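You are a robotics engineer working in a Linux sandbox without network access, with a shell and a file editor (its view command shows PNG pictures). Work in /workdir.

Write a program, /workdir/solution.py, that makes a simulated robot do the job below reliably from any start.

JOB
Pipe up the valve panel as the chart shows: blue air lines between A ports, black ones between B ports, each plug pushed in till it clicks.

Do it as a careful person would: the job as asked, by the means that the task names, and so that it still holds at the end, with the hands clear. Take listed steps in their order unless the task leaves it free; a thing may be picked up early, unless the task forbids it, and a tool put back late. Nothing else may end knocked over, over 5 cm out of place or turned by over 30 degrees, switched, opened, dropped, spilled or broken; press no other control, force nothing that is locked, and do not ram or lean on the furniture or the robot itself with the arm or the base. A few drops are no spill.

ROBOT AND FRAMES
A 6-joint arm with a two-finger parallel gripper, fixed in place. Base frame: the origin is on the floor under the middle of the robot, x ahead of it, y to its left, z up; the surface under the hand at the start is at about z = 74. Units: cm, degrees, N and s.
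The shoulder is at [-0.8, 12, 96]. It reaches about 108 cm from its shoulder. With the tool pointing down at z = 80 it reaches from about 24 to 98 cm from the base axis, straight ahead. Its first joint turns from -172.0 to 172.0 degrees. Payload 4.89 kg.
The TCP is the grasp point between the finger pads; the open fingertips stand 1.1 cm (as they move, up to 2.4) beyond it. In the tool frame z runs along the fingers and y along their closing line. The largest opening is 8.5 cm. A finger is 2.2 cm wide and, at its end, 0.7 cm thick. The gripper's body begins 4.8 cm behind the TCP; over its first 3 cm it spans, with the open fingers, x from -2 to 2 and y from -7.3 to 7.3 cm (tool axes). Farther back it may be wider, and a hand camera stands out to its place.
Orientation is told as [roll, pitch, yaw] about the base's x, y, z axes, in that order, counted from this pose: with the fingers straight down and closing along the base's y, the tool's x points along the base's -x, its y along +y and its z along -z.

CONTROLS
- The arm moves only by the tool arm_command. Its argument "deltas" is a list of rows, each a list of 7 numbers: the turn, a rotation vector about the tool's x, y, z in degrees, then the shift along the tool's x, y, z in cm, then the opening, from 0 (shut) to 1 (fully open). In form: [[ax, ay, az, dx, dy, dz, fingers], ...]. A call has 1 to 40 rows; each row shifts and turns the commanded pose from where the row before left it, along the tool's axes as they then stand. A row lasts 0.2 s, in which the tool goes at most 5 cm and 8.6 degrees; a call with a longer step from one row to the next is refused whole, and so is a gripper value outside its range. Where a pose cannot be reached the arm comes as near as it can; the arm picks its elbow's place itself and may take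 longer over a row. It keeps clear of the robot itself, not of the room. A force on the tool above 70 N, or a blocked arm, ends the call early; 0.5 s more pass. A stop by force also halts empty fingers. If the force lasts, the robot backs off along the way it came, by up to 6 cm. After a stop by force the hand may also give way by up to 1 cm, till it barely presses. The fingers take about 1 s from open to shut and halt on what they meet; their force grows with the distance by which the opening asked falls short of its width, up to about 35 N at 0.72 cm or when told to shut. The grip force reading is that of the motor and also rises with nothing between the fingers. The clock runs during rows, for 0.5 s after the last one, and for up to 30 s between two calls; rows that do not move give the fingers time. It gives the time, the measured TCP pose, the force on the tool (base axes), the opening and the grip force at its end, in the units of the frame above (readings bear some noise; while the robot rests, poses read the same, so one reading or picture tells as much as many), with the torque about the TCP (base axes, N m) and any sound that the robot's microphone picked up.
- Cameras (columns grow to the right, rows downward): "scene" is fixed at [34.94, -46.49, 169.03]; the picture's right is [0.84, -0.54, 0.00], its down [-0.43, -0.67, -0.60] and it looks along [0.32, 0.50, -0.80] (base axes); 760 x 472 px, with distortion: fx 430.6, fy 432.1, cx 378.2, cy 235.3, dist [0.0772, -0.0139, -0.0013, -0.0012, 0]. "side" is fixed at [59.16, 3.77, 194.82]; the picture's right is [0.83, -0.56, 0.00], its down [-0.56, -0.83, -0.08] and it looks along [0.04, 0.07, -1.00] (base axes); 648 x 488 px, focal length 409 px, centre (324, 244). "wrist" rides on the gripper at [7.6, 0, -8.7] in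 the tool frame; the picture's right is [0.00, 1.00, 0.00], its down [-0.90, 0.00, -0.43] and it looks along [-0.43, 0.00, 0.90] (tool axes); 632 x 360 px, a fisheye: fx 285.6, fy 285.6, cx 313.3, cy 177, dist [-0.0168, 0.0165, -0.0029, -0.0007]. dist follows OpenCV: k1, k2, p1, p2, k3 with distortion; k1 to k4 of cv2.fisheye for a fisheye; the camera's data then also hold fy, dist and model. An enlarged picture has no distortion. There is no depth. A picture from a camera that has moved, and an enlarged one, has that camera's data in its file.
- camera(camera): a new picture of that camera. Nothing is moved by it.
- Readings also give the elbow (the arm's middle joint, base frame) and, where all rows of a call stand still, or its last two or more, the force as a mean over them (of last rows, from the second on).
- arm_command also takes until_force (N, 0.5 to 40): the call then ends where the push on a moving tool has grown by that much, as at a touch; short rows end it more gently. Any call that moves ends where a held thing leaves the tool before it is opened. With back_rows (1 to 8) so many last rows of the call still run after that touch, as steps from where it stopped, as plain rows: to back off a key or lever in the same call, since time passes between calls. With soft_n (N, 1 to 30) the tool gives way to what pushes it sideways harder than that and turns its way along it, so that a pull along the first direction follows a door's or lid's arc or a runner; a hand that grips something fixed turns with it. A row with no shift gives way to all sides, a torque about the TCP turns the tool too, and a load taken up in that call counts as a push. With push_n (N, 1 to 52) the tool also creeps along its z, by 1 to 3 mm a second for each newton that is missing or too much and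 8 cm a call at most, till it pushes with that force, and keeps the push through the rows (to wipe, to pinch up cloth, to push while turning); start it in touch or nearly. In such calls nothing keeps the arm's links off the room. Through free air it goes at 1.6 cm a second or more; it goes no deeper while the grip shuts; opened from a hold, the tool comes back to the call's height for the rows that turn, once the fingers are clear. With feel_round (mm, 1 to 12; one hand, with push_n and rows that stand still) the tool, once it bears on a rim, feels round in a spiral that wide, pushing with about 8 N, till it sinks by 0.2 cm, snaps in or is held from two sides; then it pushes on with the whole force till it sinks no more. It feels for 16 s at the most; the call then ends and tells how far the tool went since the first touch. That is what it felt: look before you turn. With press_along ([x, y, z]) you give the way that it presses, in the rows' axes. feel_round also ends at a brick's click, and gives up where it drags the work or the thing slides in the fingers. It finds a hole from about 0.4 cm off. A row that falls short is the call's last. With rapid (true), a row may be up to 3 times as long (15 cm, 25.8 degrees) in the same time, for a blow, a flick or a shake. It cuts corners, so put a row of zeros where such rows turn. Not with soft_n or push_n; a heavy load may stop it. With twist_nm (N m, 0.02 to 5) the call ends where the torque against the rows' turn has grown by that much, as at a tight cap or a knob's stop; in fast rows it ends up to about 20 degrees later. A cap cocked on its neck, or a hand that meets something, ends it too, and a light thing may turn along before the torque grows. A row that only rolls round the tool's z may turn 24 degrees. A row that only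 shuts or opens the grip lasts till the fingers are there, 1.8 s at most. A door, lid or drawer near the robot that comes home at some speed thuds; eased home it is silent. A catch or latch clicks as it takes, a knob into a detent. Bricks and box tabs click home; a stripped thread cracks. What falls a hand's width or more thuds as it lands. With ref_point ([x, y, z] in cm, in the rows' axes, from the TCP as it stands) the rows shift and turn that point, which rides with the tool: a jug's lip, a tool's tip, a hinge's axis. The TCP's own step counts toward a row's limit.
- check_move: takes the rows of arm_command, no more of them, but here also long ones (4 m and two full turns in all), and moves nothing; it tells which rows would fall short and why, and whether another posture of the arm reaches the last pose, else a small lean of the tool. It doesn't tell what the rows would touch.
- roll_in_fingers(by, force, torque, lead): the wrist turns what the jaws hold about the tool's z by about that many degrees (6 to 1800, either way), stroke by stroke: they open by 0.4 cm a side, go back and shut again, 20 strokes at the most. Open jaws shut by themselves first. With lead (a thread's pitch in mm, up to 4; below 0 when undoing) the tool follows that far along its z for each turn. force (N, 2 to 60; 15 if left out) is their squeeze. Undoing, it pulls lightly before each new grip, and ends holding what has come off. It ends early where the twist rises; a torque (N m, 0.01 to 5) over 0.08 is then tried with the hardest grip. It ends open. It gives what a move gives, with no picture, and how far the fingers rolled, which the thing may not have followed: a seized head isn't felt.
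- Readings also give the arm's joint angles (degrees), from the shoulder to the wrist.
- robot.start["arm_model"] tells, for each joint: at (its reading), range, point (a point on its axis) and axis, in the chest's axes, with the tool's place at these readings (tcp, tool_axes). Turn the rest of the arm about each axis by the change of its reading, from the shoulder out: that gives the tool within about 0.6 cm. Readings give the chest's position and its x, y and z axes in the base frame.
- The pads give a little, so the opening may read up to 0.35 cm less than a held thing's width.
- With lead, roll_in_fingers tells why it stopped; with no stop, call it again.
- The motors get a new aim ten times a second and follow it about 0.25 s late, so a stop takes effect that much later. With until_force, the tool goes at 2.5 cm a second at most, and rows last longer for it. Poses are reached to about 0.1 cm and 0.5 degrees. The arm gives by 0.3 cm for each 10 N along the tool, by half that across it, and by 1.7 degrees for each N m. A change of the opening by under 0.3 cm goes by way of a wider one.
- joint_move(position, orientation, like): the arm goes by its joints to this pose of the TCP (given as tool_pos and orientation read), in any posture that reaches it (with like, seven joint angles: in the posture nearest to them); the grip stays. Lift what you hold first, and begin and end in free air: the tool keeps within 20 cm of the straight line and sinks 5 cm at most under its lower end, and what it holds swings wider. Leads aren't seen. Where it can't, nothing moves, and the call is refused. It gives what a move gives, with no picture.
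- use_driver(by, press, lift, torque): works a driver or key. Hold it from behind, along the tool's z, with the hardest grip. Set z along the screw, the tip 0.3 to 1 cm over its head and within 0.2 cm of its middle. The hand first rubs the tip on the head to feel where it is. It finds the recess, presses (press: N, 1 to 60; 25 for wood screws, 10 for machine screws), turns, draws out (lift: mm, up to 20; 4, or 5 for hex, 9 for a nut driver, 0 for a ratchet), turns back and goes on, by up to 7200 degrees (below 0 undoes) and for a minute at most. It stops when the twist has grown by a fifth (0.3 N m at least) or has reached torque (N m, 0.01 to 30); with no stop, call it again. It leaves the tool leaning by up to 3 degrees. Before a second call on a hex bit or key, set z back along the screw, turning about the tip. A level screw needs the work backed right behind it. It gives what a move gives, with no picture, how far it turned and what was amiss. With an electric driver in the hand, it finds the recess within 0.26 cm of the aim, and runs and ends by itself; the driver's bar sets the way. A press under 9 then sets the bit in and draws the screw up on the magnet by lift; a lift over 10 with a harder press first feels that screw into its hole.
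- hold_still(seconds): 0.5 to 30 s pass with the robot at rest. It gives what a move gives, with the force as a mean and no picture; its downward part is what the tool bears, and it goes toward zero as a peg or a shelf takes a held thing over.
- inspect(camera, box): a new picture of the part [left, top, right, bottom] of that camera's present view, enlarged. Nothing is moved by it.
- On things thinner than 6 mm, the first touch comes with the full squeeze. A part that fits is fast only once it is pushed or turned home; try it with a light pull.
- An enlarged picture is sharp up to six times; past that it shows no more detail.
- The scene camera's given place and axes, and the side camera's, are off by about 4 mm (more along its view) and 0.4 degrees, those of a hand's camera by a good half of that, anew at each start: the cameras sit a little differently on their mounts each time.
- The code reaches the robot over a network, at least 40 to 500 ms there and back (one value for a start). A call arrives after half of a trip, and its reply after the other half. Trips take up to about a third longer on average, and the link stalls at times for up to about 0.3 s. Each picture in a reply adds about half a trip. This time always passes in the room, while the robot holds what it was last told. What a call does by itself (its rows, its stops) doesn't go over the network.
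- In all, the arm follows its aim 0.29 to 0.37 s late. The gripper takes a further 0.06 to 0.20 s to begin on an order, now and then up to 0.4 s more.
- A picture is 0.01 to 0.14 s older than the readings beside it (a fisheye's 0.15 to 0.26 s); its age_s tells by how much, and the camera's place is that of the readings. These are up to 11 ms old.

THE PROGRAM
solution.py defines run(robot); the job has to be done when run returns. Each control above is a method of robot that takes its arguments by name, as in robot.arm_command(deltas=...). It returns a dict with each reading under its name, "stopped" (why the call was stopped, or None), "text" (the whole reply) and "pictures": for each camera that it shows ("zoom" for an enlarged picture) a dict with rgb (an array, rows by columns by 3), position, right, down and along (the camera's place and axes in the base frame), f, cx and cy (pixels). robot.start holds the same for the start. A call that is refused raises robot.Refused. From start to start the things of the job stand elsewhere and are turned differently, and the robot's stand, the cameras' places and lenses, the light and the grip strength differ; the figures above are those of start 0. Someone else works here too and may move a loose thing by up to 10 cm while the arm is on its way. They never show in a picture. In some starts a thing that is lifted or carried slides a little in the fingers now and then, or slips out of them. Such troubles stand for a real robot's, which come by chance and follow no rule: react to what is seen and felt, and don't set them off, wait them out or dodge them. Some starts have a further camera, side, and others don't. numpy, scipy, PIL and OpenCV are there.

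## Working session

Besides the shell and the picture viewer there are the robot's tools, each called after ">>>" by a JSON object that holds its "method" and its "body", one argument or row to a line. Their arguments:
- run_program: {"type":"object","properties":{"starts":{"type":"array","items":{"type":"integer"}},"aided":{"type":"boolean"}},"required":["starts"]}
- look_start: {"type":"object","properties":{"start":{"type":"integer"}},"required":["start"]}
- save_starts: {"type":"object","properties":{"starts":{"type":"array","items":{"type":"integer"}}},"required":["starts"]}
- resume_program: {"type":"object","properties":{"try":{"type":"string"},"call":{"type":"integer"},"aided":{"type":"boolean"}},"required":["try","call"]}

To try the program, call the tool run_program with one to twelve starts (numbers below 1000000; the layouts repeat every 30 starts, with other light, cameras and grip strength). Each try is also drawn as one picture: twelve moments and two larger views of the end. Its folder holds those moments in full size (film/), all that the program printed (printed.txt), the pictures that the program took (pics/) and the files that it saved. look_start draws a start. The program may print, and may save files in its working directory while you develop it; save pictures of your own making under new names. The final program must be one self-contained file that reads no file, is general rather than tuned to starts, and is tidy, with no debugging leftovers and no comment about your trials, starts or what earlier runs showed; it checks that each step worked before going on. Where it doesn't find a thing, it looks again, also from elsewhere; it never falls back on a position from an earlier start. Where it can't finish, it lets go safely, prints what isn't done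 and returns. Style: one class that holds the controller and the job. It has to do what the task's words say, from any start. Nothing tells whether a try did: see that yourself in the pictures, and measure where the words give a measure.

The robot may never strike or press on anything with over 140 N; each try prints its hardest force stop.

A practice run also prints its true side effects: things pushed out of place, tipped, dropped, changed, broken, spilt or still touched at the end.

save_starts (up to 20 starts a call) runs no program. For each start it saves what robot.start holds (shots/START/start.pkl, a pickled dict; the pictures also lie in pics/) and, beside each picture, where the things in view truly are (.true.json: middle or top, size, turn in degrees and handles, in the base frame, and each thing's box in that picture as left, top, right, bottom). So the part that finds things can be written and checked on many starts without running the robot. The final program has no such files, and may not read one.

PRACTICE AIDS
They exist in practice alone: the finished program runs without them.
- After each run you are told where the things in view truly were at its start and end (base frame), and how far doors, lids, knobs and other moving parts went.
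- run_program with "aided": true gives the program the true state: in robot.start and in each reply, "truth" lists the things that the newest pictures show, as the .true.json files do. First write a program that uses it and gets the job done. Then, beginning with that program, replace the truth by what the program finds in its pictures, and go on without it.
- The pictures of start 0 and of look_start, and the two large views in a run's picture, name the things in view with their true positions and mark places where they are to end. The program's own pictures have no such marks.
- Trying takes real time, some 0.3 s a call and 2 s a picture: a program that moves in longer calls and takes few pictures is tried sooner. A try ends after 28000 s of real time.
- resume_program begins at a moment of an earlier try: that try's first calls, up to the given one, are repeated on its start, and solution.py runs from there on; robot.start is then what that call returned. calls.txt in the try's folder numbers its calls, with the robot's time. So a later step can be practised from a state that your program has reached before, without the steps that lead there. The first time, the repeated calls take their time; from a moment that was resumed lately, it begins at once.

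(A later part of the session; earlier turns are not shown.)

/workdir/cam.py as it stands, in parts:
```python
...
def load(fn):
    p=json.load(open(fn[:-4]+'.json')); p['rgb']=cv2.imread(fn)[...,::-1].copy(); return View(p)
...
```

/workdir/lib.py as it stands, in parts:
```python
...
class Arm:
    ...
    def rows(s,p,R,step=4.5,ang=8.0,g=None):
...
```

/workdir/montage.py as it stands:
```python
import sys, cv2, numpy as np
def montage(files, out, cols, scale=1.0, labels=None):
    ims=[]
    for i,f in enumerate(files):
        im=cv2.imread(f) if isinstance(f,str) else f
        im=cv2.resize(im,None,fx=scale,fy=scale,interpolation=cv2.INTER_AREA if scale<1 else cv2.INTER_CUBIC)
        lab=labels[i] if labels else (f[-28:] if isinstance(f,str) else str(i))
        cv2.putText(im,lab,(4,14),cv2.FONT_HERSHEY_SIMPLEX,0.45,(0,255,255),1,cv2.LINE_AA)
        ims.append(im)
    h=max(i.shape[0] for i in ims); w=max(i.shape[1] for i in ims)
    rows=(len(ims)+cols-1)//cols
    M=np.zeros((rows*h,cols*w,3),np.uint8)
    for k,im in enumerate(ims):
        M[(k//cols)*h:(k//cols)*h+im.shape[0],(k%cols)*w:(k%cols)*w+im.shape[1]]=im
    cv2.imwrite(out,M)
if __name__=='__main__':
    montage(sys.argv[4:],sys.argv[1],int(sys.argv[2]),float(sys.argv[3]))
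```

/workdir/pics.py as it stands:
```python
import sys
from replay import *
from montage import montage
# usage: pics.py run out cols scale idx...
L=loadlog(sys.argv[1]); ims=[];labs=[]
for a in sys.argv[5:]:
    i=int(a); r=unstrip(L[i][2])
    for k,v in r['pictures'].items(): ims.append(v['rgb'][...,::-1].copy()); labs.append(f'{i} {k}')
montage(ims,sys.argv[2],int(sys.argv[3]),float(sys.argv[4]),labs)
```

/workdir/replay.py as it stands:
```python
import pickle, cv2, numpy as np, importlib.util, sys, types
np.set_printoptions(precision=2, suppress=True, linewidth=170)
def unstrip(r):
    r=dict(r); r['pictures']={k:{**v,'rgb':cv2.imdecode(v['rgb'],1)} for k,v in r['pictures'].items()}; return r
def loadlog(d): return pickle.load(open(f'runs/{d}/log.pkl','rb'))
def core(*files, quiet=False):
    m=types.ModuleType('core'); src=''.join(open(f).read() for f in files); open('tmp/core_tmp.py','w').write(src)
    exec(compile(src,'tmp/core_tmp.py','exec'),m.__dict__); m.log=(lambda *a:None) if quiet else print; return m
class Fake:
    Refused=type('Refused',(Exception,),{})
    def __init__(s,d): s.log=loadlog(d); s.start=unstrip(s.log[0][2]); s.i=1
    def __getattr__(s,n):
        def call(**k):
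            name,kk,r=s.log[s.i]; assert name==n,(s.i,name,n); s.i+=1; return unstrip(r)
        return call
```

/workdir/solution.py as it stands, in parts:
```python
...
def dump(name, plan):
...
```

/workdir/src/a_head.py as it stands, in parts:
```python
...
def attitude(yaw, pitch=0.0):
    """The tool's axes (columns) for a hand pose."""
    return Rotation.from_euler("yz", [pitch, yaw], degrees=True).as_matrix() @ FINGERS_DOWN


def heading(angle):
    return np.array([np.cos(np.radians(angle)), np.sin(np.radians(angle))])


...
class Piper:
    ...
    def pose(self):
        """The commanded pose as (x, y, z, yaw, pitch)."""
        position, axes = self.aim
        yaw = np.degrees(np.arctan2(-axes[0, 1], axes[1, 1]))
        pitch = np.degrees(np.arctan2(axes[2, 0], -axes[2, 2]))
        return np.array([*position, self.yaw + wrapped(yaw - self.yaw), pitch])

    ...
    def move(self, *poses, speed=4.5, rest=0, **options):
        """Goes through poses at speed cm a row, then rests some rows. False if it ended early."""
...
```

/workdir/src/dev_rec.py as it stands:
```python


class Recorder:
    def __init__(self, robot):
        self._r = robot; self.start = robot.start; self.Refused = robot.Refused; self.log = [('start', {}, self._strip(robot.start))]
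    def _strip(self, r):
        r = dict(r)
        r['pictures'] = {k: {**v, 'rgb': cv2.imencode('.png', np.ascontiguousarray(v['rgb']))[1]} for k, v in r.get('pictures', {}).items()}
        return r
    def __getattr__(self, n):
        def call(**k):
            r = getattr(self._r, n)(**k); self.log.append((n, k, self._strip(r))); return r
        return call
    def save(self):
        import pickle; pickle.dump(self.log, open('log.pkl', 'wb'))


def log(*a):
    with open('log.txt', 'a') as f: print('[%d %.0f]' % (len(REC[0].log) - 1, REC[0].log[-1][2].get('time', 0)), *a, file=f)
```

View /workdir/tmp/m1.png

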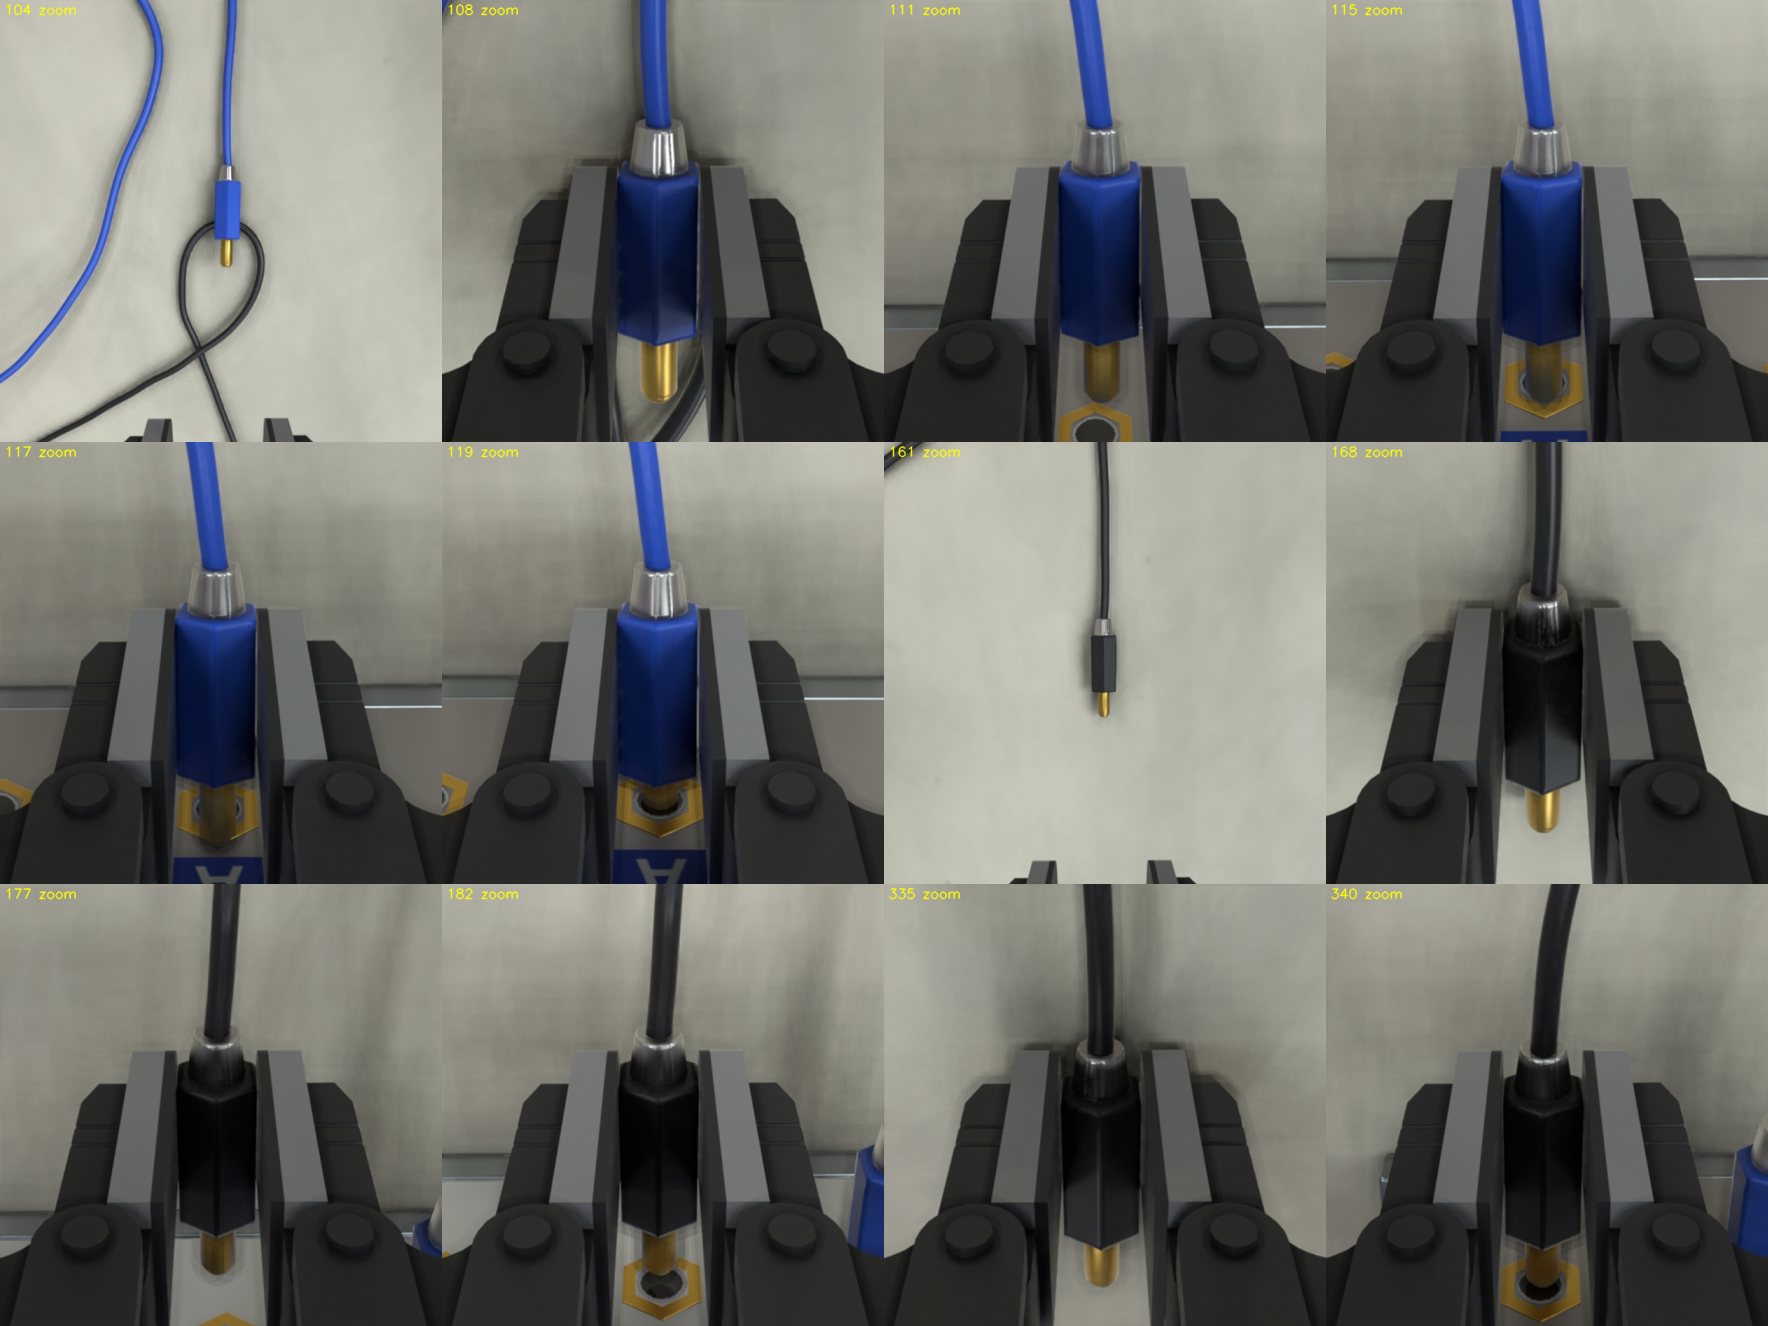

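View /workdir/tmp/m2.png

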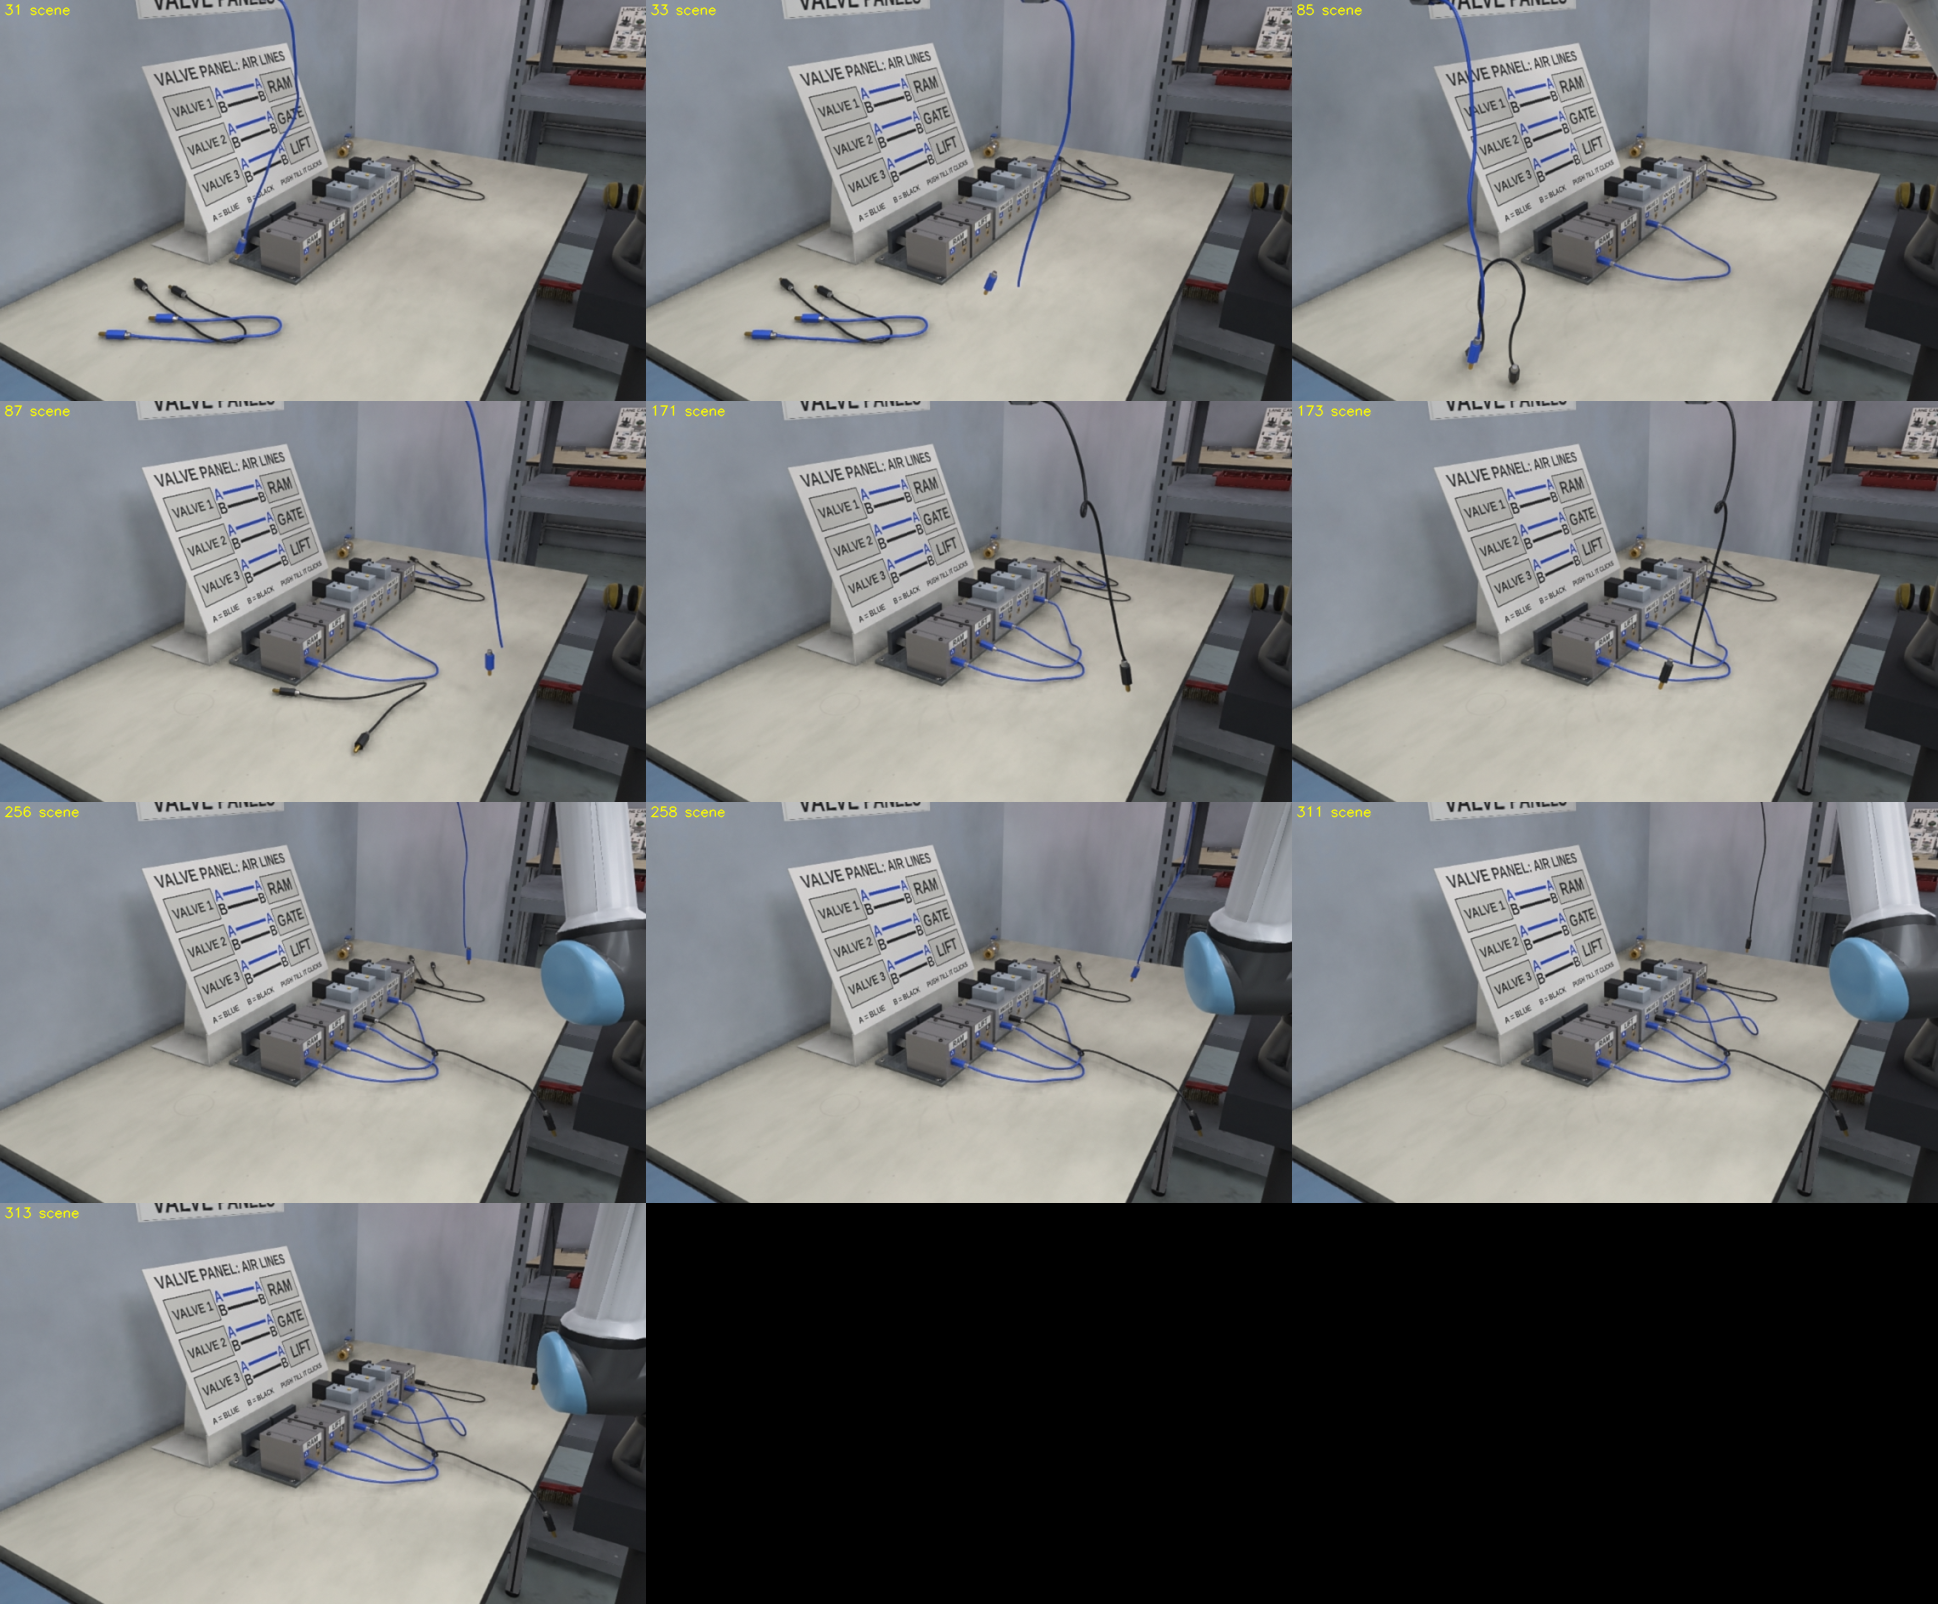

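```bash
cd /workdir && python3 - <<'EOF'
from replay import *
L=loadlog('011_start11')
print(L[91][2]['text']); print(np.array(L[91][1]['deltas'])[:4]); print(L[92][2]['text'][-400:])
for i in range(97,108):
    n,k,r=L[i]; print(i,n,len(k.get('deltas',[])),r.get('tool_pos'),r.get('joint angles'),r.get('stopped'), r.get('force'))
print(L[0][2]['arm_model'])
for d in ('011_start4','011_start11','011_start16'):
    J=np.array([r['joint angles'] for n,k,r in loadlog(d) if 'joint angles' in r]); i=np.argsort(J[:,1])[:4]; print(d,J[i])
EOF
python3 pics.py 011_start11 tmp/m1.png 2 1.2 0 88 90
```

```text
time: 165.8
tool_pos: [19.45, 36.32, 120.57]
orientation: [0.1, 0.2, 45.3]
force: [-0.9, 0.5, -0.5]
torque: [0.02, 0.02, -0.01]
gripper_width: 1.41
grasp_force: 31.9
joint angles: [49.4, -16.3, 0.0, 94.5, 78.0, 89.9, 4.1]
elbow: [-1.89, -8.65, 136.73]
out of reach, approached as far as the arm can: row 1 (row 1: the arm would meet the robot's body; short by 1.0 cm and 0.0 degrees)
joints allow a turn about the tool's z of: [170.0, -180.0]
chest position: [-0.01, -0.0, 95.99]
chest axes: [[1.0, 0.0, 0.0], [0.0, 1.0, 0.0], [0.0, 0.0, 1.0]]
[[ 0.    0.    0.    0.    0.    2.5   0.  ]
 [ 0.    0.    0.    0.    0.    2.5   0.  ]
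 [ 0.    0.    0.   -0.06 -1.38  1.44  0.  ]
 [ 0.    0.    0.   -0.06 -1.38  1.44  0.  ]]
: 1.41
grasp_force: 31.3
joint angles: [49.3, -16.4, 0.0, 94.7, 78.2, 89.9, 4.0]
elbow: [-1.89, -8.65, 136.73]
out of reach, approached as far as the arm can: row 2 (row 2: the arm would meet the robot's body; short by 2.6 cm and 0.0 degrees)
joints allow a turn about the tool's z of: [0.0, -180.0]
chest position: [-0.01, -0.0, 95.99]
chest axes: [[1.0, 0.0, 0.0], [0.0, 1.0, 0.0], [0.0, 0.0, 1.0]]
97 arm_command 16 [20.94, 38.01, 120.4] [49.3, -13.4, 0.0, 92.7, 79.1, 89.9, 4.1] None [0.7, 0.0, -0.6]
98 inspect 0 None None None None
99 arm_command 4 [26.57, 43.69, 120.34] [48.7, -3.0, 0.0, 84.0, 80.8, 89.9, 3.4] None [0.0, 0.0, -0.5]
100 inspect 0 None None None None
101 arm_command 4 [26.35, 43.56, 120.42] [48.7, -3.3, 0.0, 84.2, 80.7, 89.9, 3.5] None [-0.3, -0.5, -0.4]
102 arm_command 1 [26.56, 43.7, 120.4] [48.7, -3.0, 0.0, 83.9, 80.7, 89.9, 3.4] None [-0.6, 0.6, -0.3]
103 arm_command 2 [26.57, 43.7, 120.39] [48.7, -3.0, 0.0, 83.9, 80.7, 89.9, 3.4] None [0.0, -0.4, 0.0]
104 arm_command 4 [26.65, 43.6, 130.4] [48.5, 0.9, 0.0, 64.8, 65.6, 89.9, 3.3] None [0.5, 0.0, -0.3]
105 arm_command 2 [26.65, 43.6, 130.39] [48.5, 0.9, 0.0, 64.7, 65.5, 89.9, 3.3] None [0.0, 0.0, 0.6]
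106 arm_command 4 [26.54, 43.8, 140.29] [48.8, 10.7, 0.0, 36.3, 46.9, 90.0, 3.6] None [-0.8, -0.5, -0.3]
107 arm_command 14 [3.96, 59.27, 106.47] [77.2, 15.5, 0.0, 82.4, 91.3, 85.9, 31.8] None [0.1, 0.4, 0.5]
{'at': [10.51, -12.31, 0.0, 114.97, 102.65, 90.0, 10.51], 'range': [[-170.0, 170.0], [-95.0, 112.0], [0.0, 0.0], [2.0, 164.0], [-66.0, 273.0], [-170.0, 170.0], [-175.0, 175.0]], 'point': [[6.0, 0.0, 0.0], [3.48, 13.57, 0.0], [3.48, 13.57, 0.0], [-3.04, -0.96, 41.52], [34.57, 6.01, 32.93], [32.25, 18.5, 32.93], [42.08, 20.32, 22.93]], 'axis': [[0.0, 0.0, 1.0], [-0.1824, 0.9832, 0.0], [0.0, 0.0, 0.0], [-0.1824, 0.9832, 0.0], [0.1824, -0.9832, 0.0], [-0.9832, -0.1824, 0.0001], [-0.0001, 0.0, -1.0]], 'slides': [False, False, False, False, False, False, False], 'tcp': [42.08, 20.32, 8.73], 'tool_axes': [[-1.0, 0.0, 0.0001], [0.0, 1.0, 0.0], [-0.0001, 0.0, -1.0]]}
011_start4 [[-23.6 -20.8   0.  132.9 125.8  84.1 -22.7]
 [  6.1 -17.6   0.   93.3  75.8  90.    6.1]
 [-12.2 -17.3   0.  135.7 118.7  89.9 -12.1]
 [-30.9 -16.7   0.  135.4 118.7  90.  -30.9]]
011_start11 [[-23.7 -21.8   0.  133.3 125.3  83.9 -22.8]
 [ 11.9 -20.1   0.  132.4 126.3  84.2 -22.5]
 [ 49.3 -16.4   0.   94.7  78.2  89.9   4. ]
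 [ 49.3 -16.4   0.   94.7  78.2  89.9   4. ]]
011_start16 [[-23.4 -21.    0.  133.1 125.9  84.2 -22.7]
 [ 11.5 -20.8   0.  133.1 126.2  84.1 -22.7]
 [ 12.1 -11.9   0.  108.2  96.4  90.   12.1]
 [ 12.1 -11.9   0.  108.2  96.4  90.   12.1]]
```

View /workdir/tmp/m1.png

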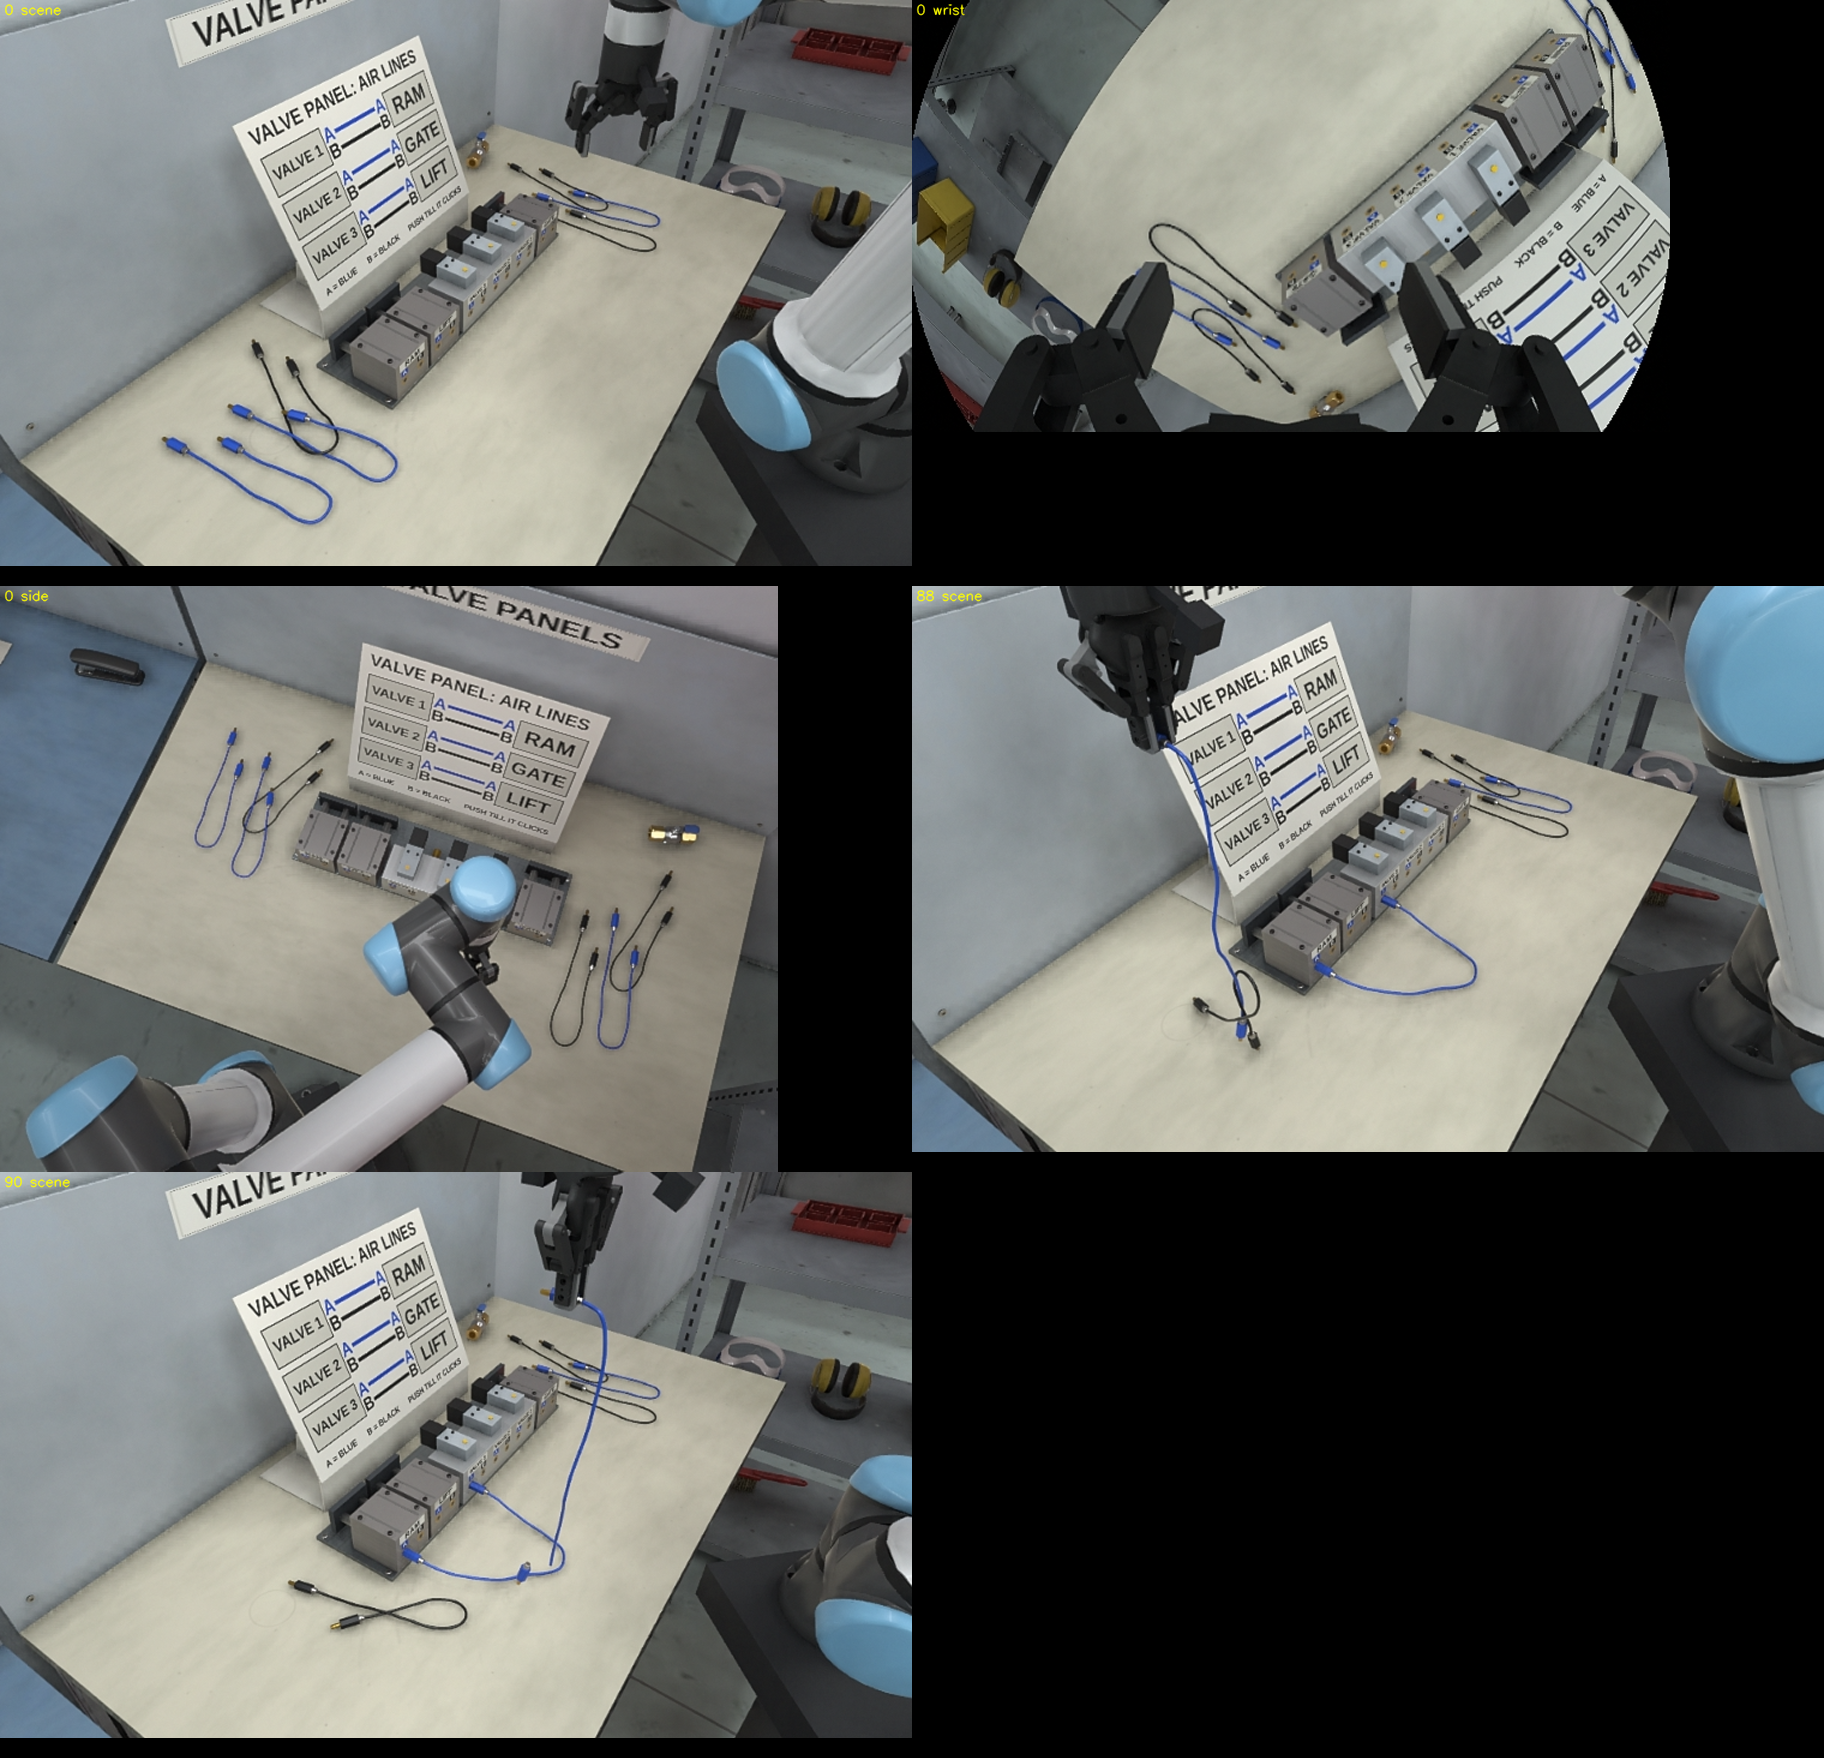

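```bash
cd /workdir && cat > src/dev_probe.py <<'EOF'


REC = []
def run(robot):
    import pickle
    rec = Recorder(robot); REC[:] = [rec]
    p = Piper(robot)
    hub = np.array(robot.start["arm_model"]["point"][0][:2])
    p.move([*(hub + 50 * heading(20)), 104, 0, 0])
    out = []
    for z in (122, 104, 80):
        for b in range(-60, 121, 15):
            here = p.pose()
            poses = [[*(hub + 55 * heading(a)), z, a * 0.7, 0] for a in np.linspace(20, b, 5)] + [[*(hub + r * heading(b)), z, b * 0.7, 0] for r in np.arange(54, 12, -1.5)]
            position, axes = p.aim; rows = []
            for q in np.array(poses):
                new = attitude(*q[3:]); turn = Rotation.from_matrix(axes.T @ new).as_rotvec(degrees=True)
                rows.append([float(v) for v in (*turn, *(axes.T @ (q[:3] - position)), 1.0)]); position, axes = q[:3], new
            r = robot.check_move(deltas=rows)
            out.append((z, b, poses, {k: v for k, v in r.items() if k != 'pictures'}))
    pickle.dump((robot.start['arm_model'], robot.start['chest position'], out), open('probe.pkl', 'wb'))
EOF
cat src/a_head.py src/dev_rec.py src/dev_probe.py > solution.py
```

```text
(no output)
```

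>>> {"method": "run_program", "body": {
  "starts": [11,6,4]
}}

```text
start 11: the program ran to its end; ended at 11 s after 40 calls; force stops 0; side effects: none; picture: runs/012_start11/film.png
truly, at the start (base frame, cm): blue air line middle [16.6, 72.8, 74.2]; blue air plug middle [25.1, 85.2, 74.6], turned -39.0 degrees; blue air plug middle [23.6, 77.9, 74.6], turned -40.0 degrees; black air line middle [28.0, 68.8, 74.3]; black air plug middle [41.5, 75.2, 74.6], turned -71.0 degrees; black air plug middle [36.7, 69.8, 74.6], turned -70.0 degrees; blue air line middle [20.9, 64.0, 74.4]; blue air plug middle [29.3, 77.0, 74.6], turned -39.0 degrees; blue air plug middle [26.8, 69.2, 74.8], turned -31.0 degrees; black air line middle [61.4, 8.6, 74.2]; black air plug middle [70.8, 20.2, 74.6], turned -45.0 degrees; black air plug middle [68.7, 13.1, 74.6], turned -45.0 degrees; blue air line middle [68.4, 5.2, 74.3]; blue air plug middle [76.2, 18.0, 74.6], turned -38.0 degrees; blue air plug middle [75.7, 10.2, 74.7], turned -40.0 degrees; black air line middle [77.1, 11.5, 74.2]
truly, at the end (base frame, cm): blue air line middle [16.6, 72.8, 74.2]; blue air plug middle [25.1, 85.2, 74.6], turned -39.0 degrees; blue air plug middle [23.6, 77.9, 74.6], turned -40.0 degrees; black air line middle [28.0, 68.8, 74.3]; black air plug middle [41.5, 75.2, 74.6], turned -71.0 degrees; black air plug middle [36.7, 69.8, 74.6], turned -70.0 degrees; blue air line middle [20.9, 64.0, 74.4]; blue air plug middle [29.3, 77.0, 74.6], turned -39.0 degrees; blue air plug middle [26.8, 69.2, 74.8], turned -31.0 degrees; black air line middle [61.4, 8.6, 74.2]; black air plug middle [70.8, 20.2, 74.6], turned -45.0 degrees; black air plug middle [68.7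, 13.1, 74.6], turned -45.0 degrees; blue air line middle [68.4, 5.2, 74.3]; blue air plug middle [76.2, 18.0, 74.6], turned -38.0 degrees; blue air plug middle [75.7, 10.2, 74.7], turned -40.0 degrees; black air line middle [77.1, 11.5, 74.2]

start 6: the program ran to its end; ended at 13 s after 40 calls; force stops 0; side effects: none; picture: runs/012_start6/film.png
truly, at the start (base frame, cm): blue air line middle [7.0, 74.4, 74.2]; blue air plug middle [19.7, 82.3, 74.6], turned -63.0 degrees; blue air plug middle [15.5, 76.3, 74.6], turned -63.0 degrees; black air line middle [12.4, 65.3, 74.2]; black air plug middle [23.3, 75.5, 74.6], turned -52.0 degrees; black air plug middle [20.3, 68.8, 74.6], turned -53.0 degrees; blue air line middle [27.0, 62.9, 74.2]; blue air plug middle [35.7, 75.1, 74.6], turned -41.0 degrees; blue air plug middle [34.1, 67.9, 74.6], turned -41.0 degrees; black air line middle [72.9, 26.6, 74.2]; black air plug middle [78.9, 40.3, 74.6], turned -39.0 degrees; black air plug middle [77.5, 33.1, 74.6], turned -39.0 degrees; blue air line middle [78.6, 12.7, 74.2]; blue air plug middle [79.9, 27.6, 74.6], turned -10.0 degrees; blue air plug middle [82.1, 20.5, 74.6], turned -7.0 degrees; black air line middle [70.8, 4.2, 74.4]
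truly, at the end (base frame, cm): blue air line middle [7.0, 74.4, 74.2]; blue air plug middle [19.7, 82.3, 74.6], turned -63.0 degrees; blue air plug middle [15.5, 76.3, 74.6], turned -63.0 degrees; black air line middle [12.4, 65.3, 74.2]; black air plug middle [23.3, 75.5, 74.6], turned -52.0 degrees; black air plug middle [20.3, 68.8, 74.6], turned -53.0 degrees; blue air line middle [27.0, 62.9, 74.2]; blue air plug middle [35.7, 75.1, 74.6], turned -41.0 degrees; blue air plug middle [34.1, 67.9, 74.6], turned -41.0 degrees; black air line middle [72.9, 26.6, 74.2]; black air plug middle [78.9, 40.3, 74.6], turned -39.0 degrees; black air plug middle [77.5, 33.1, 74.6], turned -39.0 degrees; blue air line middle [78.6, 12.7, 74.2]; blue air plug middle [79.9, 27.6, 74.6], turned -10.0 degrees; blue air plug middle [82.1, 20.5, 74.6], turned -7.0 degrees; black air line middle [70.8, 4.2, 74.4]

start 4: the program ran to its end; ended at 7 s after 40 calls; force stops 0; side effects: none; picture: runs/012_start4/film.png
truly, at the start (base frame, cm): blue air line middle [60.0, 42.6, 74.5]; blue air plug middle [71.8, 51.3, 74.6], turned -63.0 degrees; blue air plug middle [68.8, 45.0, 74.7], turned -64.0 degrees; black air line middle [64.8, 41.8, 74.3]; black air plug middle [79.6, 40.1, 74.6], turned -106.0 degrees; black air plug middle [72.7, 38.5, 74.6], turned -98.0 degrees; blue air line middle [50.9, 37.0, 74.2]; blue air plug middle [65.0, 32.0, 74.6], turned -115.0 degrees; blue air plug middle [57.7, 31.6, 74.6], turned -115.0 degrees; black air line middle [50.5, -29.0, 74.2]; black air plug middle [65.5, -29.0, 74.6], turned -95.0 degrees; black air plug middle [58.7, -31.8, 74.6], turned -95.0 degrees; blue air line middle [58.4, -35.3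, 74.3]; blue air plug middle [73.4, -37.0, 74.6], turned -101.0 degrees; blue air plug middle [66.0, -39.2, 74.6], turned -104.0 degrees; black air line middle [54.6, -39.6, 74.3]
truly, at the end (base frame, cm): blue air line middle [60.0, 42.6, 74.5]; blue air plug middle [71.8, 51.3, 74.6], turned -63.0 degrees; blue air plug middle [68.8, 45.0, 74.7], turned -64.0 degrees; black air line middle [64.8, 41.8, 74.3]; black air plug middle [79.6, 40.1, 74.6], turned -106.0 degrees; black air plug middle [72.7, 38.5, 74.6], turned -98.0 degrees; blue air line middle [50.9, 37.0, 74.2]; blue air plug middle [65.0, 32.0, 74.6], turned -115.0 degrees; blue air plug middle [57.7, 31.6, 74.6], turned -115.0 degrees; black air line middle [50.5, -29.0, 74.2]; black air plug middle [65.5, -29.0, 74.6], turned -95.0 degrees; black air plug middle [58.7, -31.8, 74.6], turned -95.0 degrees; blue air line middle [58.4, -35.3, 74.3]; blue air plug middle [73.4, -37.0, 74.6], turned -101.0 degrees; blue air plug middle [66.0, -39.2, 74.6], turned -104.0 degrees; black air line middle [54.6, -39.6, 74.3]
```

```bash
cd /workdir && python3 - <<'EOF'
from replay import *
am,ch,out=pickle.load(open('runs/012_start11/probe.pkl','rb'))
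for z,b,poses,r in out[:3]: print(z,b,r)
EOF
```

```text
122 -60 {'stopped': None, 'text': 'every row is in reach', 'every row is in reach': ''}
122 -45 {'stopped': None, 'text': 'every row is in reach', 'every row is in reach': ''}
122 -30 {'stopped': None, 'text': 'every row is in reach', 'every row is in reach': ''}
```

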